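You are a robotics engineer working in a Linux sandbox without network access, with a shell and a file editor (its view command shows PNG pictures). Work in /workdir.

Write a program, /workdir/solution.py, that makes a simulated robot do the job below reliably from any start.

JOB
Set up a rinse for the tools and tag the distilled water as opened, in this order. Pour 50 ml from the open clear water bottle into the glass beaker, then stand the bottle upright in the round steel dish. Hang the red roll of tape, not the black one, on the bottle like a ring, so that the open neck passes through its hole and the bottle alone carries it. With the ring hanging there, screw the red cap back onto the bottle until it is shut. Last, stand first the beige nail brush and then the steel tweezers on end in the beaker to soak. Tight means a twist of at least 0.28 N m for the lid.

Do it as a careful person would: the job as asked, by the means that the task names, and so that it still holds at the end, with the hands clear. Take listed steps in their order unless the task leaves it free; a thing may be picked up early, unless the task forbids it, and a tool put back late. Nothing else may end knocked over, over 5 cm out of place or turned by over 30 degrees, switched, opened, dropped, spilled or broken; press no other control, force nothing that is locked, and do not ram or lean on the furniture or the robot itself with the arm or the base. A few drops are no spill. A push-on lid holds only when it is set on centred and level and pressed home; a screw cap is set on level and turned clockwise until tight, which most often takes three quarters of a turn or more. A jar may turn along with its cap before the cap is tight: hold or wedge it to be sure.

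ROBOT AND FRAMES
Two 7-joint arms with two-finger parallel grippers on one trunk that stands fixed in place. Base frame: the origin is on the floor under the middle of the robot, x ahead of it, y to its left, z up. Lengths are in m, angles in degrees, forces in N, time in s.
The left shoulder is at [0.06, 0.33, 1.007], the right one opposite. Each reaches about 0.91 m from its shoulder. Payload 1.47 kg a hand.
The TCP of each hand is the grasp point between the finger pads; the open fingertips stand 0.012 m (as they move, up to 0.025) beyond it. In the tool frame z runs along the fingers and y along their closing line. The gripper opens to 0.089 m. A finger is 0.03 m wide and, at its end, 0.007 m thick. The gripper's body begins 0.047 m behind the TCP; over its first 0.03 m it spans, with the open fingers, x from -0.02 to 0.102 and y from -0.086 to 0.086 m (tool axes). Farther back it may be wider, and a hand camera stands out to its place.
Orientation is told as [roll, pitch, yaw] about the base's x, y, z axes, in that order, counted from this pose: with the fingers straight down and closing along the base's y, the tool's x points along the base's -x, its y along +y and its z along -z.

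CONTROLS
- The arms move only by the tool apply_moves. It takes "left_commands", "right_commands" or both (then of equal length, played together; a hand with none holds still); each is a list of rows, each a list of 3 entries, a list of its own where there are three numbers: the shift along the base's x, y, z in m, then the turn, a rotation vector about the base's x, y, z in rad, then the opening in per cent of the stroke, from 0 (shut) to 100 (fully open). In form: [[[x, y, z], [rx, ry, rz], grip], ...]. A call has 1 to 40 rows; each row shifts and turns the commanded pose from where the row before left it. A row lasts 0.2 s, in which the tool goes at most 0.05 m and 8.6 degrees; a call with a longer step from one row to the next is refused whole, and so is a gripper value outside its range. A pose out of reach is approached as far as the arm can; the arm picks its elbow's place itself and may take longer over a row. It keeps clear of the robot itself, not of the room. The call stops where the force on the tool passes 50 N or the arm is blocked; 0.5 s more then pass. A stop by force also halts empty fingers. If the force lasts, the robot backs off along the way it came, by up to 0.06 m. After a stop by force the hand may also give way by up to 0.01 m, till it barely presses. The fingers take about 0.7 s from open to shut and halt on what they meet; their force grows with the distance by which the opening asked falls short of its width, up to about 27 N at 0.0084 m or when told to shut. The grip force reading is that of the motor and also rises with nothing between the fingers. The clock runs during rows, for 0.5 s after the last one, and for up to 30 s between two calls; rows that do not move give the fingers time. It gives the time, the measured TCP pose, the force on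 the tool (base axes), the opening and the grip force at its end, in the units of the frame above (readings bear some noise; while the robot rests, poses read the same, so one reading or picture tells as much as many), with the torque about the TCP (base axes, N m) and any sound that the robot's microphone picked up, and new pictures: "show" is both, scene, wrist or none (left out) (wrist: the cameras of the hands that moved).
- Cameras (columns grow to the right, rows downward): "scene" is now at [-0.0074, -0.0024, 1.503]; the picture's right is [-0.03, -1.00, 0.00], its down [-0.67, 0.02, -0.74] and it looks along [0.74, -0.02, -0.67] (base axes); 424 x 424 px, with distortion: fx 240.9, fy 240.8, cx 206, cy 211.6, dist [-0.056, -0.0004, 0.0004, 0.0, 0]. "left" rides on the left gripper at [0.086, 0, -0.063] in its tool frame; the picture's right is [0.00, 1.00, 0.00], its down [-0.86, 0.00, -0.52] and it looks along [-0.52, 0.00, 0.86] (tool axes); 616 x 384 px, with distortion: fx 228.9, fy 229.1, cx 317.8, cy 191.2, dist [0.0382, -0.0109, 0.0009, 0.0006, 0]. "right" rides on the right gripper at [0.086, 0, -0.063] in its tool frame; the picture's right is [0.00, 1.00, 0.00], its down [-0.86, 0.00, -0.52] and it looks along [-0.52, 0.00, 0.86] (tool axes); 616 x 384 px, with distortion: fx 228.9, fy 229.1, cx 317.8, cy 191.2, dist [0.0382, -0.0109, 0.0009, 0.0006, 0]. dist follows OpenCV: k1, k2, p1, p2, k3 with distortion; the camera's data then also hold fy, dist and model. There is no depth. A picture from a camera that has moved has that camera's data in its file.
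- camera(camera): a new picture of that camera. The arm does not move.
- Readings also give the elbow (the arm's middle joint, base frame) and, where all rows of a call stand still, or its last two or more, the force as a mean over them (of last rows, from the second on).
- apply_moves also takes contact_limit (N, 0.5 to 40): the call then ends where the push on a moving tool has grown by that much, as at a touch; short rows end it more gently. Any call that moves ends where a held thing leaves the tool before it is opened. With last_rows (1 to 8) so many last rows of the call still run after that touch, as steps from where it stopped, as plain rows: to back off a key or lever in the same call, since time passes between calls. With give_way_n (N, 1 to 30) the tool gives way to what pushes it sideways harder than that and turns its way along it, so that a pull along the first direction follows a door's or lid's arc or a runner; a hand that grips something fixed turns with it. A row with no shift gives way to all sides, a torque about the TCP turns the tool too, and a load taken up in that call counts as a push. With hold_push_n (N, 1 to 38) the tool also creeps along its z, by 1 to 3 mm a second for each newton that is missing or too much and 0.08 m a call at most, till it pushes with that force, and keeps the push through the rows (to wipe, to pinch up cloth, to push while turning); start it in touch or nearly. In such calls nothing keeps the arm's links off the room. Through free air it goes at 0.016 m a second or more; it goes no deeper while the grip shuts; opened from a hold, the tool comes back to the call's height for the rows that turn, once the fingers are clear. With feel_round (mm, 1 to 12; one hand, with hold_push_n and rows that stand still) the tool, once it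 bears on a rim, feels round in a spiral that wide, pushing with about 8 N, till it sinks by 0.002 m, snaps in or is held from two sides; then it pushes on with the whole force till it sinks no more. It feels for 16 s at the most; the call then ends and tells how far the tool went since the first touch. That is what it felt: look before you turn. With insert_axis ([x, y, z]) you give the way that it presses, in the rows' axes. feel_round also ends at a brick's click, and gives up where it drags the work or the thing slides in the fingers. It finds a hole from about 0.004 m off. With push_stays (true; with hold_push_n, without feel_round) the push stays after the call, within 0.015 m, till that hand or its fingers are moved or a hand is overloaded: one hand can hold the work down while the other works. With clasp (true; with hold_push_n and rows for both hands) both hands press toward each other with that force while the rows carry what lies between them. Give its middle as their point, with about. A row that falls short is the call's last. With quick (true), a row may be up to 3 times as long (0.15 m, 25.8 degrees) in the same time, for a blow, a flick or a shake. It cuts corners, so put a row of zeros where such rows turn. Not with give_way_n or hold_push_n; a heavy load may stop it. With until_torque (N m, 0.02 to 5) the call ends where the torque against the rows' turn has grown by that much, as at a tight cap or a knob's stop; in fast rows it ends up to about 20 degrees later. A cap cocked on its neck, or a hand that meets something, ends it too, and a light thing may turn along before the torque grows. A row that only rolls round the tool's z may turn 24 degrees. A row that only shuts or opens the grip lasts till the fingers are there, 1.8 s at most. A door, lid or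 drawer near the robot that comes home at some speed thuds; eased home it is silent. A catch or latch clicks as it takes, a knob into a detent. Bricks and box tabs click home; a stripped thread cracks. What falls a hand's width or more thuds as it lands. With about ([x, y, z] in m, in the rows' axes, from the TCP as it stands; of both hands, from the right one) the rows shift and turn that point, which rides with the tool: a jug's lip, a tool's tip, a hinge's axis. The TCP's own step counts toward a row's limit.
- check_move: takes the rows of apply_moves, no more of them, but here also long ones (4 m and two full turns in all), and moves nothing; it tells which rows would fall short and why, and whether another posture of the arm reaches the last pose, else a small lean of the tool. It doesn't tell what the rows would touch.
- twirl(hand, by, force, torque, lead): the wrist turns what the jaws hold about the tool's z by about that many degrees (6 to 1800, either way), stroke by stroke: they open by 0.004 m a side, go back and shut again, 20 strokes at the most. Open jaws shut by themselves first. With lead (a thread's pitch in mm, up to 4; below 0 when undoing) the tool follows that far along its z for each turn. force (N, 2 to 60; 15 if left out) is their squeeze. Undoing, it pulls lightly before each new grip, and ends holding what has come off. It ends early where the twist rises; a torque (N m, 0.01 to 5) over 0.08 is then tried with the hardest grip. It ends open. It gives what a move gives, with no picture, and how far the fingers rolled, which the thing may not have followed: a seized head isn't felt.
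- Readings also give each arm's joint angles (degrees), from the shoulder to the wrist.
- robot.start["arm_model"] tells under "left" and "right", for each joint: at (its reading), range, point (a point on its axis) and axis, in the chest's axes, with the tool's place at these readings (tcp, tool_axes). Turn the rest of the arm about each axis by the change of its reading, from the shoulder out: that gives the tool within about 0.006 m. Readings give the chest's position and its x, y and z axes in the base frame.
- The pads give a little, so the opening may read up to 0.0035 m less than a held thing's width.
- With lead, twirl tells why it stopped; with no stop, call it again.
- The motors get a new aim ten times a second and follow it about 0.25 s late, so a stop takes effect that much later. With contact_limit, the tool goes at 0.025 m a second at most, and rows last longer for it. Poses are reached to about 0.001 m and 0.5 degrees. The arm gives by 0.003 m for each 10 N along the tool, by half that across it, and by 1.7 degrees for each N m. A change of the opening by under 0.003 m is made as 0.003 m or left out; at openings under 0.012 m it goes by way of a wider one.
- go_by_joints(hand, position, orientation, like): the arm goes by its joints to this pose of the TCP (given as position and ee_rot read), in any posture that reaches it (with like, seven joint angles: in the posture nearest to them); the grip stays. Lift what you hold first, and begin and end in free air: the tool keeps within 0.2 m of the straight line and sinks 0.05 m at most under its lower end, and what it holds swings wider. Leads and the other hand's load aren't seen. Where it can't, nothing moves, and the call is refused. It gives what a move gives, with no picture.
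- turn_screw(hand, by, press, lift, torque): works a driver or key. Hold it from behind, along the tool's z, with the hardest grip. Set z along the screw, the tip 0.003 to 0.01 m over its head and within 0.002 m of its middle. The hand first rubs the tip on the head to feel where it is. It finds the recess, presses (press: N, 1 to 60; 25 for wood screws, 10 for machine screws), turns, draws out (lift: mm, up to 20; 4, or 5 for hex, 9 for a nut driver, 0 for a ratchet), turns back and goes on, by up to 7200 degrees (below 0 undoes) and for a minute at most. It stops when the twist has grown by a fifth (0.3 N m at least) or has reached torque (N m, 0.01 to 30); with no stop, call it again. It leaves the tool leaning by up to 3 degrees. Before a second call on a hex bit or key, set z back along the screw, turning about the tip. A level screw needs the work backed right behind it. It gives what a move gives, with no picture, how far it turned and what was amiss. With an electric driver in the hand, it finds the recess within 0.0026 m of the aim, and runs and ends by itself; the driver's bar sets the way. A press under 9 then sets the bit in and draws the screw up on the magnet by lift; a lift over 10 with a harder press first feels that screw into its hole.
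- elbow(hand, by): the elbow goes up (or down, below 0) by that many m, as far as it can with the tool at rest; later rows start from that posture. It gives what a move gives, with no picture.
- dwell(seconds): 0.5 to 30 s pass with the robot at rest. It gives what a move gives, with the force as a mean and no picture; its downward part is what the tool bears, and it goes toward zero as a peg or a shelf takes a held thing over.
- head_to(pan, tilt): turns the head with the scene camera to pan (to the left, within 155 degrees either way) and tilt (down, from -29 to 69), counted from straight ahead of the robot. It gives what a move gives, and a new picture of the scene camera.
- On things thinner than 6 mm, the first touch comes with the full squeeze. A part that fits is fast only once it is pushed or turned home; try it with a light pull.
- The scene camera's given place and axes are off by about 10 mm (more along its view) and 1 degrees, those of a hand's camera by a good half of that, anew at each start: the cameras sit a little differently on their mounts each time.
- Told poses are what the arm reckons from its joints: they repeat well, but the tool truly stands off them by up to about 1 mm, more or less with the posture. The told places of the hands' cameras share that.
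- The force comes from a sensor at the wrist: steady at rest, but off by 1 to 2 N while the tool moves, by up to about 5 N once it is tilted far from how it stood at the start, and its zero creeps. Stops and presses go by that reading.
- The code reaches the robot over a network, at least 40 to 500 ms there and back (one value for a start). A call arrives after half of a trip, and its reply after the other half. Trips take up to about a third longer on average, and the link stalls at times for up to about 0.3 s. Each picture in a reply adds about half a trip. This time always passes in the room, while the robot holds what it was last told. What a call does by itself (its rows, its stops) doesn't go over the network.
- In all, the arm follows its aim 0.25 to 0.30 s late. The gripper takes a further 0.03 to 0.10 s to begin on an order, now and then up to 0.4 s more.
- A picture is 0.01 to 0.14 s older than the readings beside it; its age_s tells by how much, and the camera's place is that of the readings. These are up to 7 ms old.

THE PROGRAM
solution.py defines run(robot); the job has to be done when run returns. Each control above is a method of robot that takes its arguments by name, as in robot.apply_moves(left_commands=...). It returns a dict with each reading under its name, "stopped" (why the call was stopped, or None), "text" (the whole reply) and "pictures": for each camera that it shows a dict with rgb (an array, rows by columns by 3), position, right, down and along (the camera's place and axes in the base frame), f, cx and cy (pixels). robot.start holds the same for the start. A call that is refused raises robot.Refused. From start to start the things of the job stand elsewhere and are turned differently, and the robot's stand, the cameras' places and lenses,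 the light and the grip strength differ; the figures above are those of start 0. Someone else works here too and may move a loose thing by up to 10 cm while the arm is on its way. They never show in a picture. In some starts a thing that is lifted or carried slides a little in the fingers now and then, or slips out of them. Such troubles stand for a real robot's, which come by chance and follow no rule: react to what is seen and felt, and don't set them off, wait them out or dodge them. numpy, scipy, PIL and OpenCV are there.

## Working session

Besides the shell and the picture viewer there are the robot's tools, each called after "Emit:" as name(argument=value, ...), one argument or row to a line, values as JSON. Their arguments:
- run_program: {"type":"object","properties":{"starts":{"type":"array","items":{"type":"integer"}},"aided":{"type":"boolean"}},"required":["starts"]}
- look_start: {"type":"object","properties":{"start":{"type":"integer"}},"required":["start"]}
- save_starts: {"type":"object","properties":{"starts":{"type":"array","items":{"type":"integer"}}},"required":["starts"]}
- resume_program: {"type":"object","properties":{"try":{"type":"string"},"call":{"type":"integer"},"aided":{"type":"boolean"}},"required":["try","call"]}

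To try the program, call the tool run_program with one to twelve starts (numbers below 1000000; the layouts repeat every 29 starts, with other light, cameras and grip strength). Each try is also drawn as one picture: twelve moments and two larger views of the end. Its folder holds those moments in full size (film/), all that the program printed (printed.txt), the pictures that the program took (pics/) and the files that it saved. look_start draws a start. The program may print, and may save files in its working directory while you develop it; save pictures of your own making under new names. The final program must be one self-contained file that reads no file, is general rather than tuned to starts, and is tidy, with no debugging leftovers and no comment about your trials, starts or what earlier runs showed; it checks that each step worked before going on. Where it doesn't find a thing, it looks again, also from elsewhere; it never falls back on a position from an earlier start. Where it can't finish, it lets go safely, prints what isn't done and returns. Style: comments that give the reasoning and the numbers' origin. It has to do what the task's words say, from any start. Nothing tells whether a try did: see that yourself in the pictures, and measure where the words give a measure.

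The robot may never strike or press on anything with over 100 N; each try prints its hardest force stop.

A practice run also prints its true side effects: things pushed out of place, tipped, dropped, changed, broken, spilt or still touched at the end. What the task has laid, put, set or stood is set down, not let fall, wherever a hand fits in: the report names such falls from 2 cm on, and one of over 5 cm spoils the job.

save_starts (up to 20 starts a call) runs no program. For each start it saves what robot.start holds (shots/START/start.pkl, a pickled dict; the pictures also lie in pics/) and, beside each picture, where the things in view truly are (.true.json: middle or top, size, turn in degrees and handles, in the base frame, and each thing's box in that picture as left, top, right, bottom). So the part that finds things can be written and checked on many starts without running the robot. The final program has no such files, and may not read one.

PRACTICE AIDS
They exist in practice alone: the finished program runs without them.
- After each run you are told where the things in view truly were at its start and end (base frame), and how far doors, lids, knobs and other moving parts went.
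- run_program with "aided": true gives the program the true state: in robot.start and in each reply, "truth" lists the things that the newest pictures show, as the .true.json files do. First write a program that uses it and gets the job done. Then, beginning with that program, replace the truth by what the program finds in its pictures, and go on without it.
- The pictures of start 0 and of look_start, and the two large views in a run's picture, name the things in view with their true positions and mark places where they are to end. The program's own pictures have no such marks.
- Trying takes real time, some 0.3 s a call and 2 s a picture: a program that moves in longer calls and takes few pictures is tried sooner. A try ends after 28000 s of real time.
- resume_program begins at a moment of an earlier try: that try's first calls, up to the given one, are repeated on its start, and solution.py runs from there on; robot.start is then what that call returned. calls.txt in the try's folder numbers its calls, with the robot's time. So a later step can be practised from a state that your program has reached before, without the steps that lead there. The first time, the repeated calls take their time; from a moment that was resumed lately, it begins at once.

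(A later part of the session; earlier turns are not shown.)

```bash
cd /workdir; cat dev/xlib.py dev/e5.py dev/e3.py; cat tab.py
```

```text
import numpy as np, cv2, pickle, math, time
from scipy.spatial.transform import Rotation as Rot
R0=np.diag([-1.,1.,-1.])
def unit(v):
    v=np.asarray(v,float); return v/np.linalg.norm(v)
def rpy2R(r): return Rot.from_euler('xyz',r,degrees=True).as_matrix()@R0
def R2rpy(R):
    import warnings
    with warnings.catch_warnings():
        warnings.simplefilter('ignore')
        return Rot.from_matrix(R@R0).as_euler('xyz',degrees=True)
def rv(v): return Rot.from_rotvec(v).as_matrix()
def logR(R): return Rot.from_matrix(R).as_rotvec()
def frame(z,x):
    z=unit(z); x=np.asarray(x,float); x=unit(x-z*(x@z)); return np.column_stack([x,np.cross(z,x),z])
def side_R(az,pitch=0):
    a=np.radians(az); p=np.radians(pitch)
    return frame([np.cos(a)*np.cos(p),np.sin(a)*np.cos(p),-np.sin(p)],[0,0,1])
def axrot(a,t):
    x,y,z=a; c=math.cos(t); s=math.sin(t); C=1-c
    return np.array([[c+x*x*C,x*y*C-z*s,x*z*C+y*s],[y*x*C+z*s,c+y*y*C,y*z*C-x*s],[z*x*C-y*s,z*y*C+x*s,c+z*z*C]])
class Kin:
    def __init__(s,start,hand):
        m=start['arm_model'][hand]
        C=np.array(start['chest axes']).T; c=np.array(start['chest position'])
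        s.at=np.radians(m['at']); s.rng=np.radians(m['range'])
        s.pt=np.array(m['point'])@C.T+c; s.ax=np.array([unit(C@a) for a in np.array(m['axis'])])
        s.tcp=C@m['tcp']+c; s.R=Rot.from_matrix(C@np.array(m['tool_axes']).T).as_matrix()
    def fk(s,q):
        R=np.eye(3); t=np.zeros(3); P=[];A=[]
        for i in range(7):
            P.append(R@s.pt[i]+t); A.append(R@s.ax[i])
            r=axrot(s.ax[i],q[i]-s.at[i]); t=R@(s.pt[i]-r@s.pt[i])+t; R=R@r
        return R@s.tcp+t,R@s.R,np.array(P),np.array(A)
    def ik(s,p,R,q0,n=60,margin=0.05):
        q=np.array(q0,float)
        for _ in range(n):
            pp,RR,P,A=s.fk(q)
            e=np.r_[p-pp,0.3*logR(R@RR.T)]
            if np.linalg.norm(e)<2e-4: return q
            J=np.vstack([np.cross(A,pp-P).T,0.3*A.T])
            dq=J.T@np.linalg.solve(J@J.T+1e-4*np.eye(6),e)
            dq*=min(1,0.4/np.abs(dq).max())
            q=np.clip(q+dq,s.rng[:,0]+margin,s.rng[:,1]-margin)
        return None
class Bot:
    def __init__(s,robot):
        s.r=robot; s.last=robot.start; s.grip={'left':100,'right':100}
        for h in s.grip: s.grip[h]=min(100,round(s.last[h+'_gripper_width']/0.089*100))
        s.kin={h:Kin(robot.start,h) for h in s.grip} if 'arm_model' in robot.start else None
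    def pose(s,h): return np.array(s.last[h+'_position']),rpy2R(s.last[h+'_ee_rot'])
    def q(s,h): return np.radians(s.last[h+'_joint angles'])
    def rows(s,h,rows,**kw):
        for i in range(0,len(rows),40):
            s.last=s.r.apply_moves(**{h+'_commands':rows[i:i+40]},**kw)
            if s.last['stopped']: print('STOP',s.last['stopped']); break
        return s.last
    def move(s,h,p=None,R=None,grip=None,v=0.04,w=8,**kw):
        p0,Rc=s.pose(h)
        if grip is not None: s.grip[h]=grip
        d=np.zeros(3) if p is None else np.asarray(p)-p0
        r=np.zeros(3) if R is None else logR(R@Rc.T)
        n=max(1,int(np.ceil(max(np.linalg.norm(d)/v,np.degrees(np.linalg.norm(r))/w))))
        return s.rows(h,[[(d/n).tolist(),(r/n).tolist(),s.grip[h]]]*n,**kw)
    def joints(s,h,p,R,like=None):
        kw={} if like is None else dict(like=[float(x) for x in like])
        s.last=s.r.go_by_joints(hand=h,position=[float(x) for x in p],orientation=[float(x) for x in R2rpy(R)],**kw); return s.last
    def cam(s,c):
        return s.r.camera(camera=c)
def truth(rep):
    t=rep['truth']
    if isinstance(t,dict): t=t['things']
    return {x['name']:x for x in t}
def project(pic,P):
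    P=np.atleast_2d(P)-pic['position']
    x=P@pic['right']/(P@pic['along']); y=P@pic['down']/(P@pic['along'])
    k1,k2,p1,p2,k3=pic['dist']; r2=x*x+y*y; g=1+k1*r2+k2*r2*r2+k3*r2**3
    return np.c_[pic['f']*(x*g+2*p1*x*y+p2*(r2+2*x*x))+pic['cx'],pic['fy']*(y*g+p1*(r2+2*y*y)+2*p2*x*y)+pic['cy']]
def rays(pic,uv):
    K=np.array([[pic['f'],0,pic['cx']],[0,pic['fy'],pic['cy']],[0,0,1]])
    n=cv2.undistortPointsIter(np.asarray(uv,float).reshape(-1,1,2),K,np.array(pic['dist'],float),None,None,(3,30,1e-6)).reshape(-1,2)
    return n[:,:1]*pic['right']+n[:,1:]*pic['down']+pic['along']
def onplane(pic,uv,z):
    d=rays(pic,uv); return pic['position']+d*((z-pic['position'][2])/d[:,2:])
def loadpic(path):
    import json
    p=json.load(open(path[:-4]+'.json'))
    for k in ('position','right','down','along','dist'): p[k]=np.array(p[k],float)
    p['rgb']=cv2.imread(path)[:,:,::-1].copy(); return p
import os
def solve(k,p,R,n=25,prev=None):
    rng=np.random.default_rng(0); best=None
    for i in range(n):
        q=k.ik(np.asarray(p,float),R,prev if (i==0 and prev is not None) else rng.uniform(k.rng[:,0],k.rng[:,1])*0.7,n=40,margin=0.15)
        if q is None: continue
        _,_,P,_=k.fk(q)
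        if P[3,2]<1.0 or P[5,2]<0.85: continue
        c=np.abs(q-prev).max() if prev is not None else 0
        if best is None or c<best[0]: best=(c,q)
    return None if best is None else best[1]
def yawR(y): return rpy2R([0,0,y])
def run(robot):
    np.set_printoptions(precision=4,suppress=True,linewidth=150)
    mode=int(os.getcwd().split('start')[-1])//29
    b=Bot(robot); out=open('log.txt','w')
    def log(*a): print(*a,file=out,flush=True)
    def st(h,tag):
        r=b.last; log(tag,r['t'],r[h+'_position'],r[h+'_ft_force'],r[h+'_torque'],r[h+'_gripper_width'],r[h+'_finger_force'],np.degrees(b.q(h)).round(),r['stopped'],[l for l in r['text'].split('\n') if ': [' not in l and '_' not in l and not l.startswith('t:')])
    def look(c,*names):
        r=b.cam(c); log('  pic',c,[(t['name'],t.get('centre'),t.get('yaw'),t.get('tilt'),t.get('foot_top_z')) for t in r['truth'] if t['name'] in names])
    def go(h,p,R):
        q=solve(b.kin[h],p,R,prev=b.q(h)); t=b.last['t']; b.joints(h,p,R,like=np.degrees(q)); log('go',np.degrees(q).round(),np.degrees(b.q(h)).round(),round(b.last['t']-t,1))
    B=np.array([0.656,0.072,0.89]); D=np.array([0.665,0.22,0.904]); K=np.array([0.588,-0.233,0.754])
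    if mode in(0,1,3):
        b.move('left',[0.45,0.42,1.12],yawR(60))
        az=25; d=side_R(az)[:,2]
        b.joints('right',B-0.12*d+[0,0,0.15],side_R(az),like=[119.3, 19.7, -80.6, 133.0, -160.4, 43.2, -170])
        b.move('right',B-0.12*d,side_R(az))
        if mode==3:
            look('right'); b.move('right',B-0.06*d,side_R(az)); look('right')
        b.move('right',B,side_R(az),v=0.02); b.move('right',grip=0)
        b.move('right',B+[0,0,0.07],v=0.025)
    if mode==3:
        look('right')
        b.move('right',B+[0,0,0.13],v=0.03)
        Ru=side_R(10); z=Ru[:,2]; lipT=np.array([0.103,0.013,0])
        def pose(th):
            R=rv(z*np.radians(th))@Ru; return np.array([K[0],K[1],0.845+np.interp(th,[0,45,70,80,90],[0.27,0.19,0.06,0.035,0.022])])-0.005*Ru[:,1]-R@lipT,R
        b.move('right',*pose(0),v=0.035); b.move('right',*pose(45),v=0.035,w=7); p,R=pose(70)
        b.move('right',p-0.08*z+[0,0,0.05]+0.03*Ru[:,1],R,v=0.03,w=7); look('right')
        b.move('right',p,R,v=0.03); look('right')
        b.move('right',*pose(88),v=0.02,w=4); look('right'); look('scene')
        def scale(n):
            o=[]
            for i in range(n):
                b.last=r=robot.apply_moves(right_commands=[[[0,0,0],[0,0,0],0]]); o.append((r['t'],round((np.array(r['right_torque'])+np.cross(0.155*z,r['right_ft_force']))@np.cross([0,0,1],z)/0.155,2)))
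            log(o)
        scale(6)
        for th in (91,92,93,94): b.move('right',*pose(th),v=0.02,w=1); log(th); scale(4)
        look('right')
        b.move('right',*pose(88),v=0.02,w=3); scale(6); look('right')
        b.move('right',*pose(70),v=0.03,w=5); b.move('right',*pose(45),v=0.035,w=7); b.move('right',*pose(0),v=0.035,w=7)
        b.move('right',B+[0,0,0.13],side_R(25),v=0.035); b.move('right',B+[0,0,0.002],v=0.03); b.move('right',grip=100); b.move('right',B-0.1*d,v=0.03)
        b.move('right',[0.6,-0.1,1.08],side_R(0))
        go('left',[0.47,0.17,1.12],frame([0.2,-1,-0.5],[0,0,1])); look('left'); st('right','R'); b.move('right',grip=37); look('left')
        b.move('right',[0.6,-0.1,1.08],rv([np.pi/2,0,0])@side_R(0)); look('left'); st('right','R'); b.move('right',grip=100); look('left')
    if mode in(0,1):
        b.move('right',D+[0,0,0.06],side_R(42),v=0.035); b.move('right',D+[0,0,0.008],v=0.03)
        b.move('right',D-[0,0,0.01],v=0.003,contact_limit=2); st('right','down'); b.move('right',grip=100)
        d=side_R(42)[:,2]; b.move('right',D-0.11*d,v=0.03); b.move('right',D-0.13*d+[0,0,0.05]); look('right','distilled water bottle')
        N=np.array(truth(b.cam('right'))['distilled water bottle']['centre']); N[2]=1.007
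        ext={100:0.012,70:0.019,37:0.023}
        if mode==0:
            for g in (100,70,37,10):
                b.move('left',[0.545,0.42,0.785],yawR(30),grip=g); b.move('left',[0.545,0.42,0.75],v=0.002,contact_limit=2); st('left',f'touch {g}'); ext[g]=b.pose('left')[0][2]-0.75
                b.move('left',b.pose('left')[0]+[0,0,0.01])
            b.move('left',[0.545,0.42,0.85],grip=100)
        Tp=np.array([0.529,0.31,0.75+ext[70]+0.005])
        b.move('left',Tp+[0,0,0.08],yawR(90)); b.move('left',Tp,v=0.02); look('left'); b.move('left',grip=0); st('left','tape'); 
        b.move('left',Tp+[0,0,0.31]); look('left','insulating tape')
        off=np.array([0.0025,0,0])*mode; dz=Tp[2]-0.75
        b.move('left',N+[0,0,dz+0.04]+off); look('left'); b.move('left',N+[0,0,dz+0.005]+off); look('right','insulating tape')
        b.move('left',N+[0,0,dz-0.05]+off,v=0.002,contact_limit=2); st('left','ring down'); look('right','insulating tape','distilled water bottle'); look('left')
        b.move('left',grip=100); st('left','open'); b.move('left',N+[0,0,0.08]); look('right','insulating tape','distilled water bottle'); look('left')
        b.move('right',[0.45,-0.18,1.0],side_R(20))
        C=np.array([0.57,0.12,0.75+ext[37]+0.009])
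        b.move('left',C+[0,0,0.3],yawR(46),grip=65); b.move('left',C+[0,0,0.06]); look('left'); b.move('left',C,v=0.02); look('left'); b.move('left',grip=0); st('left','cap')
        b.move('left',C+[0,0,0.31]); look('left','lid'); dz=C[2]-0.75
        b.move('left',N+[0,0,dz+0.04]+off,yawR(120)); look('left')
        G=np.array([N[0],N[1],0.764+0.11])
        b.move('right',G-0.13*d+[0,0,0.07],side_R(42)); look('right','lid'); b.move('right',G-0.1*d); b.move('right',G,v=0.025); b.move('right',grip=0); st('right','hold'); look('left','distilled water bottle')
        b.move('left',N+[0,0,dz+0.004]+off); look('right')
        b.move('left',N+[0,0,dz-0.03]+off,v=0.001,contact_limit=3); st('left','cap down'); look('left','lid','distilled water bottle','insulating tape'); look('right')
        for i in range(2):
            b.last=robot.twirl(hand='left',by=720,force=25,torque=0.4,lead=3); st('left','twirl'); look('left','lid','distilled water bottle','insulating tape')
        b.move('left',grip=65); b.move('left',N+[0,0,0.1]); b.move('right',grip=100); b.move('right',G-0.11*d,v=0.03); b.move('right',G-0.08*d+[0,0,0.1]); look('right','lid','distilled water bottle','insulating tape')
    if mode==2:
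        b.move('left',[0.45,0.42,1.12],yawR(60)); Z=np.array([0,0,1.])
        u=np.array([np.cos(np.radians(32)),np.sin(np.radians(32)),0]); be=np.radians(50); R=frame(np.cos(be)*u-np.sin(be)*Z,u+Z)
        c=np.array([0.573,-0.352,0.772]); G=c-0.047*u; G[2]=0.781
        go('right',G+[0,0,0.25],R); b.move('right',G-0.08*R[:,2],grip=70); look('right'); b.move('right',G,v=0.02); look('right'); b.move('right',grip=0); st('right','brush'); look('right','nail brush')
        b.move('right',G+[0,0,0.25]); look('right','nail brush')
        w=np.array([np.cos(np.radians(120)),np.sin(np.radians(120)),0]); M=np.column_stack([-Z,w,np.cross(-Z,w)])@np.column_stack([u,Z,np.cross(u,Z)]).T
        foot=K+[0,0,0.0]; P=foot+M@(G-(c+0.0475*u)); R2=M@R
        go('right',P+[0,0,0.2],R2); b.move('right',P+[0,0,0.11],R2); look('right','nail brush','lab beaker')
        go('left',[0.55,0.05,1.1],frame([0.1,-0.4,-1],[0,1,0]) if 0 else frame([0.1,-1,-0.6],[0,0,1])); look('left')
        b.move('right',P+[0,0,0.025],v=0.015,contact_limit=3); st('right','in'); b.move('right',P-[0,0,0.003],v=0.002,contact_limit=2); st('right','in'); log(P); look('right','nail brush','lab beaker'); look('left')
        b.move('right',grip=47); st('right','open'); look('right','nail brush','lab beaker'); p,_=b.pose('right'); b.move('right',p+[0,0,0.04],v=0.01); b.move('right',p+[0,0,0.2],grip=100); look('right','nail brush','lab beaker')
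        u=-np.array([np.cos(np.radians(-3)),np.sin(np.radians(-3)),0]); R=frame(-Z,-u); c=np.array([0.646,-0.481,0.7545]); G=c-0.05*u; G[2]=0.75+0.025+0.002
        go('right',G+[0,0,0.25],R); b.move('right',G+[0,0,0.06],grip=35); look('right'); b.move('right',G+[0,0,0.004],v=0.02); look('right'); b.move('right',G,grip=20); b.move('right',grip=0); st('right','tw'); look('right','tweezers')
        b.move('right',G+[0,0,0.25]); look('right','tweezers')
        w=-np.array([np.cos(np.radians(10)),np.sin(np.radians(10)),0]); M=np.column_stack([-Z,w,np.cross(-Z,w)])@np.column_stack([u,Z,np.cross(u,Z)]).T
        P=K+[-0.022,-0.005,0]+M@(G-(c+0.06*u)); R2=M@R
        b.joints('right',P+[0,0,0.22],R2,like=[119.3, 19.7, -80.6, 133.0, -160.4, 43.2, -160]); b.move('right',P+[0,0,0.11],R2); look('right','tweezers','nail brush'); look('left')
        b.move('right',P-[0,0,0.003],v=0.005,contact_limit=2); st('right','in'); log(P); look('right','tweezers','nail brush','lab beaker'); look('left')
        b.move('right',grip=25); p,_=b.pose('right'); b.move('right',p-0.05*R2[:,2]+[0,0,0.01],v=0.015); b.move('right',p-0.08*R2[:,2]+[0,0,0.05],grip=100); look('right','tweezers','nail brush','lab beaker')
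def run(robot):
    np.set_printoptions(precision=3,suppress=True,linewidth=150)
    b=Bot(robot); T=truth(robot.start); LOG=[]
    b.move('left',[0.45,0.30,1.15],R0)
    B=np.array(T['distilled water bottle']['centre']); az=25; d=side_R(az)[:,2]
    K=np.array(T['beaker']['top'])
    r=b.joints('right',B-0.12*d+[0,0,0.15],side_R(az),like=[54,42,-20,108,-169,57,-160])
    b.move('right',B-0.12*d,side_R(az))
    b.move('right',B,side_R(az),v=0.02)
    def w(tag,n=1):
        o=[]
        for i in range(n):
            r=robot.dwell(seconds=0.5); b.last=r; p,R=b.pose('right')
            LOG.append((tag,{k:v for k,v in r.items() if k not in('pictures','truth')}))
            F=np.array(r['right_ft_force']); Ts=np.array(r['right_torque'])+np.cross(0.15*R[:,2],F)
            o.append(f"{r['right_mean force'][2]:.2f}/{Ts@np.cross([0,0,1],R[:,2])/0.15:.2f}"+''.join(l for l in r['text'].split('\n') if 'heard' in l))
        print(tag,r['t'],' '.join(o),r['right_torque']); return r['right_mean force'][2]
    w('empty',4)
    b.move('right',grip=0)
    b.move('right',B+[0,0,0.03],v=0.015); w('lift',4)
    b.move('right',B+[0,0,0.13],v=0.03)
    az=10; Ru=side_R(az); z=Ru[:,2]; lipT=np.array([0.993-0.871,0.013,0])
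    def pose(th):
        R=rv(z*np.radians(th))@Ru; t=np.radians(th)
        h=max(0.02,0.243*np.cos(t)+0.025*np.sin(t)+0.02-0.095,np.interp(th,[0,30,60,75,90],[0.27,0.2,0.06,0.035,0.02]))
        return np.array([K[0],K[1],0.845+h])-0.008*Ru[:,1]-R@lipT,R
    b.move('right',*pose(0),v=0.03)
    for th in [15,30,45,60]: b.move('right',*pose(th),v=0.03,w=6)
    w(60,4)
    for k in range(3):
        b.move('right',*pose(66),v=0.02,w=3); b.move('right',*pose(60),v=0.02,w=3); w(60,4)
    b.move('left',[0.6,0.15,1.15],R0); b.move('left',[K[0]+0.1,0.13,1.12],rv([-0.7,0,0])@R0)
    b.cam('left')
    tot=0
    for th in list(np.arange(62,80,3.))+list(np.arange(80,112,1.0)):
        r=b.move('right',*pose(th),v=0.02,w=3)
        if 'heard' in r['text']: print(r['text'].split('\n')[-1])
        f=w(th); f2=w(th)
        if f2-f>0.025:
            b.cam('left'); f2=w(th,8); tot+=f2-f
        if tot>0.3: break
    b.move('right',*pose(th-10),v=0.02,w=3)
    b.move('right',*pose(60),v=0.02,w=5); w(60,4)
    for k in range(3):
        b.move('right',*pose(66),v=0.02,w=3); b.move('right',*pose(60),v=0.02,w=3); w(60,4)
    b.cam('left')
    b.move('left',[0.45,0.30,1.15],R0)
    for th in [45,30,15,0]: b.move('right',*pose(th),v=0.03,w=6)
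    D=np.array(T['parts dish']['top'])
    b.move('right',[D[0],D[1],1.0],side_R(42),v=0.03)
    b.move('right',[D[0],D[1],0.895],side_R(42),v=0.03)
    r=b.move('right',[D[0],D[1],0.865],side_R(42),v=0.002,contact_limit=3); w('down')
    b.move('right',grip=100)
    p,R=b.pose('right'); b.move('right',p-0.1*R[:,2],v=0.03)
    b.move('right',p-0.1*R[:,2]+[0,0,0.1]); b.cam('right')
    b.move('right',K+[-0.08,0,0.25],side_R(0))
    b.move('right',K+[-0.08,0,0.1],side_R(0)); r=b.cam('right')
    b.move('right',K+[-0.08,0,0.05],side_R(0,10)); r=b.cam('right')
    pickle.dump(LOG,open('log.pkl','wb'))
import json,pickle
for i in range(29):
    T={}
    for c in ['scene','left','right']:
        for t in json.load(open(f'shots/{i}/pics/000_{c}.true.json'))['things']: T[t['name']]=t
    s=pickle.load(open(f'shots/{i}/start.pkl','rb'))
    o=f'{i:2d} '
    for n in ['distilled water bottle','lab beaker','parts dish','insulating tape','nail brush','tweezers']:
        t=T.get(n)
        if t is None: o+=' --- |'; continue
        p=t.get('centre',t.get('top'))
        o+=f"{p[0]:.2f},{p[1]:.2f}"+(f",{t['yaw']:.0f}" if n in('nail brush','tweezers') else '')+'|'
    print(o, T['lab beaker']['foot_top_z'][0],[n for n in T if n not in ['distilled water bottle','lab beaker','parts dish','insulating tape','nail brush','tweezers','beaker']])
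    if i==0: S0={n:t['size'] for n,t in T.items()}
    for n,t in T.items():
        if t['size']!=S0.get(n): print('    size',n,t['size'])
```

View /workdir/start0/pics/000_scene.png

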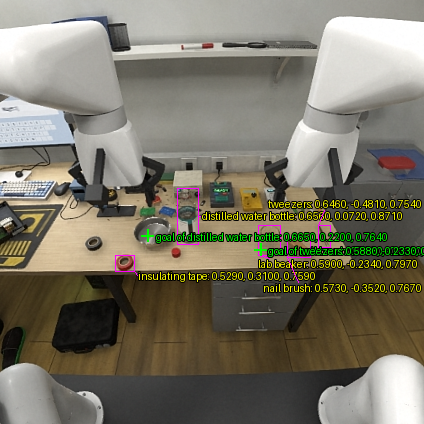

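```bash
cd /workdir; ls runs runs/007_start0 runs/007_start0/pics runs/007_start58/pics runs/007_start87/pics runs/007_start29/pics; cat dev/mont.py; python3 tab.py | cut -c1-110; cat runs/007_start87/log.txt | cut -c1-400
```

```text
runs:
003_start0
004_start0
005_start0
005_start16
005_start27
006_start29
006_start30
006_start31
006_start32
006_start33
006_start34
006_start35
006_start36
006_start37
006_start38
006_start39
006_start40
007_start0
007_start29
007_start58
007_start87
008_start0
008_start29
008_start58
008_start87
009_start0

runs/007_start0:
calls.txt
film
film.png
log.txt
pics
printed.txt
solution.py

runs/007_start0/pics:
000_left.json
000_left.png
000_right.json
000_right.png
000_scene.json
000_scene.png
016_right.json
016_right.png
017_right.json
017_right.png
037_left.json
037_left.png
041_left.json
041_left.png
043_left.json
043_left.png
046_right.json
046_right.png
049_right.json
049_right.png
050_left.json
050_left.png
053_right.json
053_right.png
054_left.json
054_left.png
059_left.json
059_left.png
062_left.json
062_left.png
065_left.json
065_left.png
068_left.json
068_left.png
070_right.json
070_right.png
075_left.json
075_left.png
077_right.json
077_right.png
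080_left.json
080_left.png
081_right.json
081_right.png
084_left.json
084_left.png
087_left.json
087_left.png
094_right.json
094_right.png

runs/007_start29/pics:
000_left.json
000_left.png
000_right.json
000_right.png
000_scene.json
000_scene.png
016_right.json
016_right.png
017_right.json
017_right.png
021_left.json
021_left.png
025_left.json
025_left.png
027_left.json
027_left.png
029_right.json
029_right.png
032_right.json
032_right.png
033_left.json
033_left.png
036_right.json
036_right.png
037_left.json
037_left.png
042_left.json
042_left.png
045_left.json
045_left.png
048_left.json
048_left.png
051_left.json
051_left.png
053_right.json
053_right.png
058_left.json
058_left.png
060_right.json
060_right.png
063_left.json
063_left.png
064_right.json
064_right.png
067_left.json
067_left.png
070_left.json
070_left.png
076_right.json
076_right.png

runs/007_start58/pics:
000_left.json
000_left.png
000_right.json
000_right.png
000_scene.json
000_scene.png
005_right.json
005_right.png
007_right.json
007_right.png
010_right.json
010_right.png
012_right.json
012_right.png
016_right.json
016_right.png
018_left.json
018_left.png
022_right.json
022_right.png
023_left.json
023_left.png
025_right.json
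025_right.png
029_right.json
029_right.png
033_right.json
033_right.png
035_right.json
035_right.png
038_right.json
038_right.png
041_right.json
041_right.png
045_right.json
045_right.png
046_left.json
046_left.png
049_right.json
049_right.png
050_left.json
050_left.png
054_right.json
054_right.png

runs/007_start87/pics:
000_left.json
000_left.png
000_right.json
000_right.png
000_scene.json
000_scene.png
005_right.json
005_right.png
007_right.json
007_right.png
012_right.json
012_right.png
018_right.json
018_right.png
021_right.json
021_right.png
023_right.json
023_right.png
024_scene.json
024_scene.png
055_right.json
055_right.png
064_right.json
064_right.png
077_left.json
077_left.png
079_left.json
079_left.png
082_left.json
082_left.png
084_left.json
084_left.png
import sys
from PIL import Image, ImageDraw
# usage: mont.py out cols scale files...   (file may be name:x0,y0,x1,y1)
out,cols,sc=sys.argv[1],int(sys.argv[2]),float(sys.argv[3])
ims=[]
for f in sys.argv[4:]:
    n,_,c=f.partition(':'); im=Image.open(n).convert('RGB')
    if c: im=im.crop(tuple(map(int,c.split(','))))
    im=im.resize((int(im.width*sc),int(im.height*sc)),Image.LANCZOS)
    ImageDraw.Draw(im).text((2,2),'/'.join(n.replace('pics/','').split('/')[-2:])[:-4],fill=(255,255,0)); ims.append(im)
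w=max(i.width for i in ims);h=max(i.height for i in ims)
W=Image.new('RGB',(w*cols,h*((len(ims)+cols-1)//cols)))
for k,i in enumerate(ims): W.paste(i,(w*(k%cols),h*(k//cols)))
W.save(out)
 0 0.66,0.07|0.59,-0.23|0.67,0.22|0.53,0.31|0.57,-0.35,-148|0.65,-0.48,177| 0.75 []
 1 0.54,-0.08|0.54,-0.20|0.67,0.22|0.72,0.36|0.57,-0.40,-165|0.66,-0.29,-27| 0.75 []
 2 0.65,0.02|0.64,-0.09|0.59,0.23|0.68,0.44|0.53,-0.07,-10|0.54,-0.34,126| 0.75 []
 3 0.57,-0.06|0.73,-0.37|0.67,0.17|0.56,0.29|0.69,-0.51,111|0.54,-0.18,47| 0.75 ['lid']
    size lid [0.035, 0.035, 0.022]
 4 0.56,-0.03|0.64,0.09|0.58,0.28|0.64,0.55|0.59,-0.45,150|0.59,-0.33,59| 0.75 []
 5 0.59,-0.03|0.61,-0.19|0.67,0.17|0.68,0.32|0.71,-0.28,-81|0.60,-0.11,-161| 0.75 []
 6 0.56,-0.01|0.72,-0.22|0.67,0.22|0.66,0.35|0.69,-0.47,56|0.61,-0.32,74| 0.75 ['lid']
    size lid [0.035, 0.035, 0.022]
 7 0.69,0.06|0.55,-0.05|0.67,0.22|0.63,0.56|0.60,-0.19,47|0.56,-0.50,53| 0.75 []
 8 0.68,0.04|0.64,-0.09|0.57,0.27|0.54,0.56|0.68,-0.35,-157|0.55,-0.35,-175| 0.75 ['lid', 'steel parts dish']
    size lid [0.035, 0.035, 0.022]
    size steel parts dish [0.15, 0.146, 0.042]
 9 0.62,-0.03|0.70,-0.13|0.63,0.21|0.75,0.38|0.73,-0.51,-160|0.61,-0.50,120| 0.75 []
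10 0.65,-0.04|0.69,-0.26|0.61,0.17|0.51,0.52|0.50,-0.36,159|0.48,-0.11,-100| 0.75 []
11 0.64,0.01|0.71,-0.28|0.67,0.22|0.53,0.46|0.61,-0.35,-85|0.62,-0.14,-90| 0.75 ['lid']
    size lid [0.035, 0.035, 0.022]
12 0.63,0.01|0.69,-0.10|0.67,0.27|0.64,0.42|0.53,-0.09,72|0.56,-0.23,94| 0.75 []
13 0.71,0.02|0.68,-0.15|0.67,0.22|0.58,0.34|0.58,-0.40,-17|0.58,-0.12,-81| 0.75 ['lid']
    size lid [0.035, 0.035, 0.022]
14 0.64,0.10|0.53,0.07|0.67,0.27|0.53,0.36|0.65,-0.32,36|0.69,-0.01,0| 0.75 []
15 0.71,0.03|0.54,-0.04|0.59,0.36|0.54,0.63|0.72,-0.27,19|0.56,-0.22,17| 0.75 ['lid']
    size lid [0.035, 0.035, 0.022]
16 0.63,-0.03|0.69,-0.25|0.67,0.22|0.61,0.56|0.62,-0.46,40|0.53,-0.26,88| 0.75 []
17 0.60,-0.01|0.72,-0.14|0.67,0.22|0.53,0.35|0.74,-0.32,-20|0.69,-0.43,-155| 0.75 []
18 0.69,0.10|0.72,-0.10|0.57,0.29|0.55,0.44|0.71,-0.31,-45|0.56,-0.36,-67| 0.75 []
19 0.60,-0.01|0.63,-0.13|0.60,0.28|0.54,0.48|0.73,-0.11,116|0.55,-0.46,-164| 0.75 ['lid']
    size lid [0.035, 0.035, 0.022]
20 0.71,-0.00|0.60,-0.22|0.60,0.30|0.53,0.51|0.72,-0.21,-109|0.59,-0.05,64| 0.75 []
21 0.67,-0.10|0.62,-0.20|0.58,0.29|0.59,0.57|0.49,-0.15,147|0.49,-0.31,84| 0.75 []
22 0.48,-0.03|0.55,-0.28|0.61,0.17|0.57,0.31|0.54,-0.43,109|0.52,-0.15,25| 0.75 ['lid']
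    size lid [0.035, 0.035, 0.022]
23 0.69,0.04|0.55,-0.28|0.58,0.28|0.72,0.37|0.66,-0.15,68|0.69,-0.05,165| 0.75 ['lid']
    size lid [0.035, 0.035, 0.022]
24 0.51,0.02|0.54,-0.13|0.61,0.22|0.49,0.37|0.65,-0.19,-45|0.63,-0.36,-20| 0.75 ['lid']
    size lid [0.035, 0.035, 0.022]
25 0.57,0.05|0.54,-0.08|0.61,0.36|0.53,0.59|0.70,-0.25,-38|0.55,-0.34,31| 0.75 ['lid']
    size lid [0.035, 0.035, 0.022]
26 0.58,-0.11|0.77,-0.35|0.63,0.22|0.71,0.51|0.72,-0.48,88|0.60,-0.37,-56| 0.75 []
27 0.67,0.02|0.72,-0.23|0.60,0.32|0.73,0.46|0.59,-0.37,97|0.70,-0.33,160| 0.75 []
28 0.68,-0.02|0.57,-0.11|0.67,0.22|0.63,0.58|0.60,-0.27,173|0.56,-0.43,-25| 0.75 []
  pic right []
  pic right []
  pic right []
  pic right []
  pic right []
  pic right []
  pic scene []
[(26.8, np.float64(2.38)), (27.7, np.float64(2.33)), (28.6, np.float64(2.31)), (29.5, np.float64(2.37)), (30.4, np.float64(2.33)), (31.2, np.float64(2.47))]
91
[(33.6, np.float64(2.36)), (34.5, np.float64(2.36)), (35.4, np.float64(2.36)), (36.2, np.float64(2.33))]
92
[(38.2, np.float64(2.43)), (39.1, np.float64(2.39)), (39.9, np.float64(2.39)), (40.8, np.float64(2.38))]
93
[(42.6, np.float64(2.17)), (43.5, np.float64(2.11)), (44.4, np.float64(2.05)), (45.2, np.float64(2.1))]
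94
[(47.0, np.float64(1.96)), (47.9, np.float64(1.96)), (48.8, np.float64(1.9)), (49.6, np.float64(1.9))]
  pic right []
[(51.9, np.float64(1.8)), (52.7, np.float64(1.76)), (53.6, np.float64(1.87)), (54.5, np.float64(1.8)), (55.4, np.float64(1.79)), (56.2, np.float64(1.8))]
  pic right []
go [ 67. -44. -55. 135.  30.  47. -83.] [ 67. -44. -55. 135.  31.  47. -84.] 2.0
  pic left []
R 72.3 [0.6003, -0.1002, 1.08] [0.3, -0.5, -0.3] [-0.03, -0.03, 0.09] 0.0888 0.1 [ 116.   53.  -98.  124. -148.   15. -158.] None []
  pic left []
  pic left []
R 77.3 [0.5997, -0.1001, 1.0799] [0.1, -0.8, 0.1] [-0.03, 0.02, 0.12] 0.0329 0.0 [ 128.   20. -100.  130. -134.   36. -108.] None []
  pic left []
```

```bash
cd /workdir; python3 dev/mont.py v/a.png 3 0.85 runs/007_start0/pics/{016_right,037_left,041_left,043_left,046_right,049_right,059_left,065_left,068_left,070_right,075_left,077_right,080_left,081_right,094_right}.png; cat runs/007_start0/log.txt | cut -c1-330
```

```text
down 17.7 [0.6652, 0.2204, 0.9045] [0.2, 0.4, 0.1] [0.04, -0.03, 0.08] 0.0704 26.3 [  78.   67.  -52.   78. -169.   38. -142.] stopped in row 5 (right hand): the force on the tool changed by as much as was asked; the commanded pose now lies on the row's line, as far along as the tool got ["stopped in row 5 (right hand): the forc
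  pic right [('distilled water bottle', [0.666, 0.22, 0.885], 123.0, 0, [0.764, 1.007])]
touch 100 28.6 [0.5457, 0.4209, 0.762] [0.0, 0.0, 0.0] [-0.01, 0.0, 0.0] 0.089 0.1 [   8.   25.  -18.  123.   14.   34. -170.] stopped in row 14 (left hand): the force on the tool changed by as much as was asked; the commanded pose now lies on the row's line, as far along as the tool got ["stopped in row 14 (left hand): the forc
touch 70 33.4 [0.5454, 0.4198, 0.7705] [0.2, -0.1, 0.5] [0.0, 0.03, 0.01] 0.0621 0.1 [   8.   24.  -18.  123.   13.   35. -170.] stopped in row 10 (left hand): the force on the tool changed by as much as was asked; the commanded pose now lies on the row's line, as far along as the tool got ["stopped in row 10 (left hand): the fo
touch 37 37.2 [0.5455, 0.4192, 0.7744] [0.1, 0.1, 0.3] [0.0, 0.01, 0.01] 0.0326 0.1 [   8.   23.  -18.  123.   12.   36. -169.] stopped in row 7 (left hand): the force on the tool changed by as much as was asked; the commanded pose now lies on the row's line, as far along as the tool got ["stopped in row 7 (left hand): the force
touch 10 41.2 [0.545, 0.4198, 0.775] [0.3, 0.1, 0.3] [-0.02, 0.04, 0.01] 0.008 0.2 [   8.   23.  -18.  123.   12.   35. -168.] stopped in row 7 (left hand): the force on the tool changed by as much as was asked; the commanded pose now lies on the row's line, as far along as the tool got ["stopped in row 7 (left hand): the force 
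  pic left []
tape 49.7 [0.529, 0.3097, 0.7755] [0.4, 0.1, 0.1] [-0.03, 0.05, 0.01] 0.0611 26.5 [ 23.  20. -20. 129.  11.  33. -96.] None []
  pic left [('insulating tape', [0.529, 0.31, 1.069], -80.0, 0, [1.06, 1.079]), ('insulating tape', [0.625, 0.46, 0.759], -90.0, 0, [0.75, 0.769])]
  pic left []
  pic right [('insulating tape', [0.666, 0.22, 1.022], -80.0, 0, [1.012, 1.032])]
ring down 61.1 [0.666, 0.2198, 0.9908] [-0.1, -0.4, 0.6] [0.02, 0.06, 0.0] 0.0611 27.5 [ 24.  30. -19.  74.   9.  78. -85.] stopped in row 26 (left hand): the force on the tool changed by as much as was asked; the commanded pose now lies on the row's line, as far along as the tool got ["stopped in row 26 (left hand): the force o
  pic right [('distilled water bottle', [0.666, 0.22, 0.886], 123.0, 0, [0.764, 1.007]), ('insulating tape', [0.666, 0.22, 0.975], -80.0, 0, [0.966, 0.985])]
  pic left []
open 62.6 [0.6661, 0.2199, 0.9908] [0.3, -0.1, 0.1] [0.02, 0.04, 0.01] 0.089 0.1 [ 24.  30. -19.  74.   9.  78. -85.] None []
  pic right [('distilled water bottle', [0.666, 0.22, 0.885], 123.0, 0, [0.764, 1.007]), ('insulating tape', [0.666, 0.22, 0.975], -80.0, 0, [0.966, 0.985])]
  pic left []
  pic left []
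  pic left []
cap 74.5 [0.5702, 0.1211, 0.7827] [0.0, -0.1, 0.1] [0.02, 0.0, 0.02] 0.0346 27.2 [  30.   30.   -8.  109.    6.   42. -115.] None []
  pic left [('lid', [0.569, 0.119, 1.072], -90.0, 0, [1.061, 1.083])]
  pic left []
  pic right [('lid', [0.668, 0.22, 1.06], -16.0, 0, [1.048, 1.071])]
hold 87.3 [0.6657, 0.2202, 0.8747] [0.2, -0.1, 1.2] [-0.05, 0.02, 0.14] 0.0704 26.7 [  80.   75.  -58.   77. -165.   38. -136.] None []
  pic left [('distilled water bottle', [0.668, 0.22, 0.886], 123.0, 0, [0.764, 1.007])]
  pic right []
cap down 94.8 [0.6662, 0.2203, 1.0242] [1.1, 0.2, 0.9] [-0.06, 0.17, 0.0] 0.0346 26.3 [ 24.  31. -21.  67.  11.  84. -56.] stopped in row 24 (left hand): the force on the tool changed by as much as was asked; the commanded pose now lies on the row's line, as far along as the tool got ["stopped in row 24 (left hand): the force on
  pic left [('distilled water bottle', [0.667, 0.22, 0.886], 123.0, 0, [0.764, 1.007]), ('insulating tape', [0.667, 0.22, 0.975], -87.0, 1, [0.964, 0.985]), ('lid', [0.667, 0.22, 1.003], -16.0, 0, [0.991, 1.014])]
  pic right []
twirl 122.6 [0.6666, 0.219, 1.021] [0.1, 0.0, 0.6] [0.0, 0.01, 0.01] 0.0515 0.1 [ 14.  30.  -5.  67.   2.  83. -80.] the twist at the wrist rose to the torque asked for ['fingers rolled: 240.0', 'strokes: 4', 'stopped: the twist at the wrist rose to the torque asked for']
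  pic left [('distilled water bottle', [0.667, 0.22, 0.886], 122.0, 0, [0.764, 1.007]), ('insulating tape', [0.667, 0.219, 0.975], -88.0, 2, [0.964, 0.985]), ('lid', [0.667, 0.219, 1.0], 76.0, 0, [0.989, 1.011])]
twirl 135.5 [0.6665, 0.2183, 1.0214] [0.0, 0.2, 0.4] [-0.04, 0.01, 0.01] 0.0515 0.2 [ 13.  30.  -4.  67.   1.  83. -84.] the twist at the wrist rose to the torque asked for ['fingers rolled: 1.0', 'strokes: 2', 'stopped: the twist at the wrist rose to the torque asked for']
  pic left [('distilled water bottle', [0.667, 0.22, 0.886], 121.0, 0, [0.764, 1.008]), ('insulating tape', [0.666, 0.219, 0.975], -89.0, 2, [0.964, 0.985]), ('lid', [0.667, 0.219, 1.0], 73.0, 0, [0.988, 1.011])]
  pic right [('distilled water bottle', [0.668, 0.22, 0.885], 121.0, 0, [0.764, 1.007]), ('insulating tape', [0.668, 0.22, 0.975], -89.0, 1, [0.964, 0.985]), ('lid', [0.668, 0.22, 0.999], 72.0, 0, [0.988, 1.01]), ('insulating tape', [0.625, 0.46, 0.759], -90.0, 0, [0.75, 0.769])]
```

View /workdir/v/a.png

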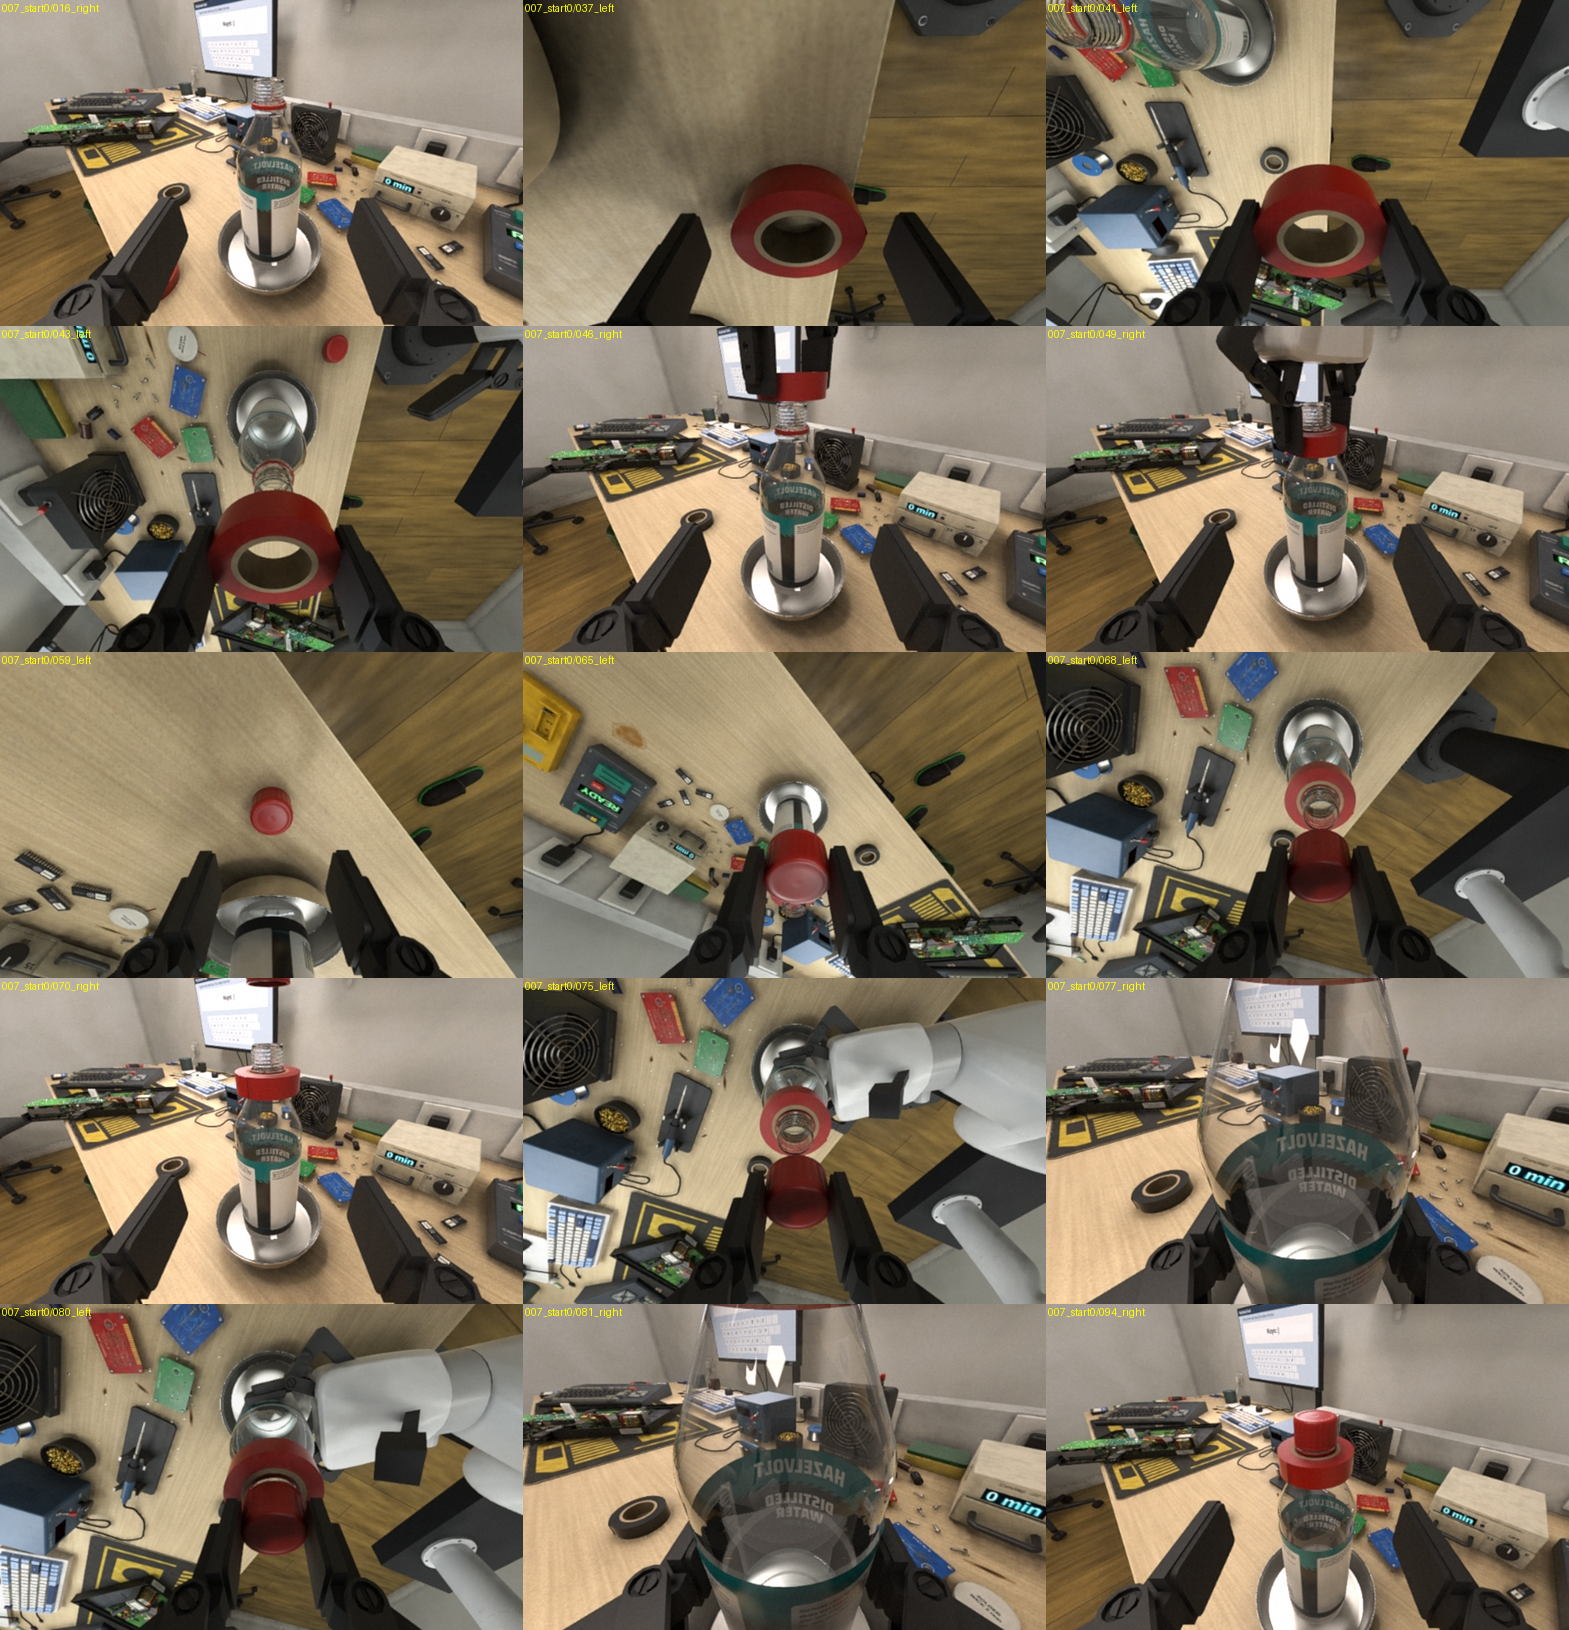

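```bash
cd /workdir; python3 dev/mont.py v/a.png 4 0.64 runs/007_start58/pics/{005,007,012,016,022,029,033,035,041,045,049,054}_right.png runs/007_start58/pics/{018,046}_left.png runs/007_start87/pics/{005,007,012,018,021,023,055,064}_right.png; cat runs/007_start58/log.txt | cut -c1-250
```

```text
go [ 15. -21. -27. 138.  32.  35. -67.] [ 15. -21. -27. 138.  32.  36. -67.] 2.6
  pic right []
  pic right []
brush 11.1 [0.5333, -0.3762, 0.7803] [0.4, -0.8, 1.0] [0.04, 0.12, 0.1] 0.036 20.7 [  31.   20.  -43.  139.  104.   38. -133.] None []
  pic right [('nail brush', [0.573, -0.352, 0.767], -149.0, 0, [0.75, 0.784])]
  pic right [('nail brush', [0.572, -0.353, 1.018], -149.0, 0, [1.0, 1.035])]
go [ 75.  10. -49. 107. -46.  70. -75.] [ 72.  10. -45. 107. -46.  71. -74.] 3.2
  pic right [('lab beaker', [0.59, -0.234, 0.797], 161.0, 0, [0.75, 0.845]), ('nail brush', [0.592, -0.24, 0.912], 124.0, 95, [0.863, 0.96])]
go [117. -60. -78. 116. -17.  39. -50.] [117. -60. -78. 116. -16.  39. -51.] 3.0
  pic left []
in 25.7 [0.5836, -0.2248, 0.8738] [0.2, -0.8, -1.0] [0.04, 0.07, 0.05] 0.036 20.8 [ 66.  26. -42. 117. -45.  49. -61.] None []
in 28.4 [0.5836, -0.2246, 0.8588] [0.6, -1.2, -0.4] [0.01, 0.07, 0.05] 0.036 20.7 [ 66.  28. -42. 118. -45.  48. -60.] stopped in row 10 (right hand): the force on the tool changed by as much as was asked; the commanded pose now lies on the row's lin
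[ 0.5835 -0.2252  0.8485]
  pic right [('lab beaker', [0.59, -0.234, 0.797], 160.0, 0, [0.75, 0.845]), ('nail brush', [0.592, -0.239, 0.812], 124.0, 95, [0.763, 0.861])]
  pic left []
open 30.1 [0.5836, -0.2248, 0.8592] [0.6, -2.1, 0.7] [0.0, 0.04, 0.04] 0.0419 0.0 [ 66.  28. -42. 118. -45.  48. -60.] None []
  pic right [('lab beaker', [0.59, -0.234, 0.798], 160.0, 0, [0.75, 0.845]), ('nail brush', [0.594, -0.241, 0.802], 94.0, 90, [0.754, 0.849])]
  pic right [('lab beaker', [0.59, -0.234, 0.797], 160.0, 0, [0.75, 0.845]), ('nail brush', [0.594, -0.241, 0.801], -55.0, 90, [0.754, 0.849])]
go [ -1.  46. -30.  44.  21.  94. -18.] [ -1.  46. -29.  44.  20.  94. -18.] 2.9
  pic right []
  pic right []
tw 43.3 [0.6956, -0.4835, 0.7772] [-0.1, 0.0, 0.1] [0.0, 0.0, 0.0] 0.0048 19.6 [  4.  52. -26.  77.  25.  57. -24.] None []
  pic right [('tweezers', [0.646, -0.481, 0.754], 177.0, 0, [0.75, 0.759])]
  pic right [('tweezers', [0.646, -0.481, 1.005], 177.0, 0, [1.0, 1.01])]
  pic right [('nail brush', [0.594, -0.241, 0.801], -55.0, 90, [0.754, 0.849]), ('tweezers', [0.567, -0.237, 0.921], 33.0, 91, [0.861, 0.981])]
  pic left []
in 58.2 [0.5438, -0.2417, 0.8665] [0.4, -1.8, 2.1] [-0.07, 0.11, 0.33] 0.0045 19.4 [ 70.  84. -54. 147.  28. -92.  66.] stopped in row 23 (right hand): the force on the tool changed by as much as was asked; the commanded pose now lies on the row's li
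[ 0.5438 -0.2419  0.864 ]
  pic right [('lab beaker', [0.59, -0.234, 0.797], 160.0, 0, [0.75, 0.845]), ('nail brush', [0.594, -0.241, 0.802], 0.0, 90, [0.754, 0.849]), ('tweezers', [0.567, -0.237, 0.814], 68.0, 90, [0.754, 0.874])]
  pic left []
  pic right [('lab beaker', [0.59, -0.234, 0.797], 160.0, 0, [0.75, 0.845]), ('nail brush', [0.594, -0.241, 0.801], -58.0, 90, [0.754, 0.849]), ('tweezers', [0.563, -0.237, 0.814], 9.0, 94, [0.754, 0.874])]
```

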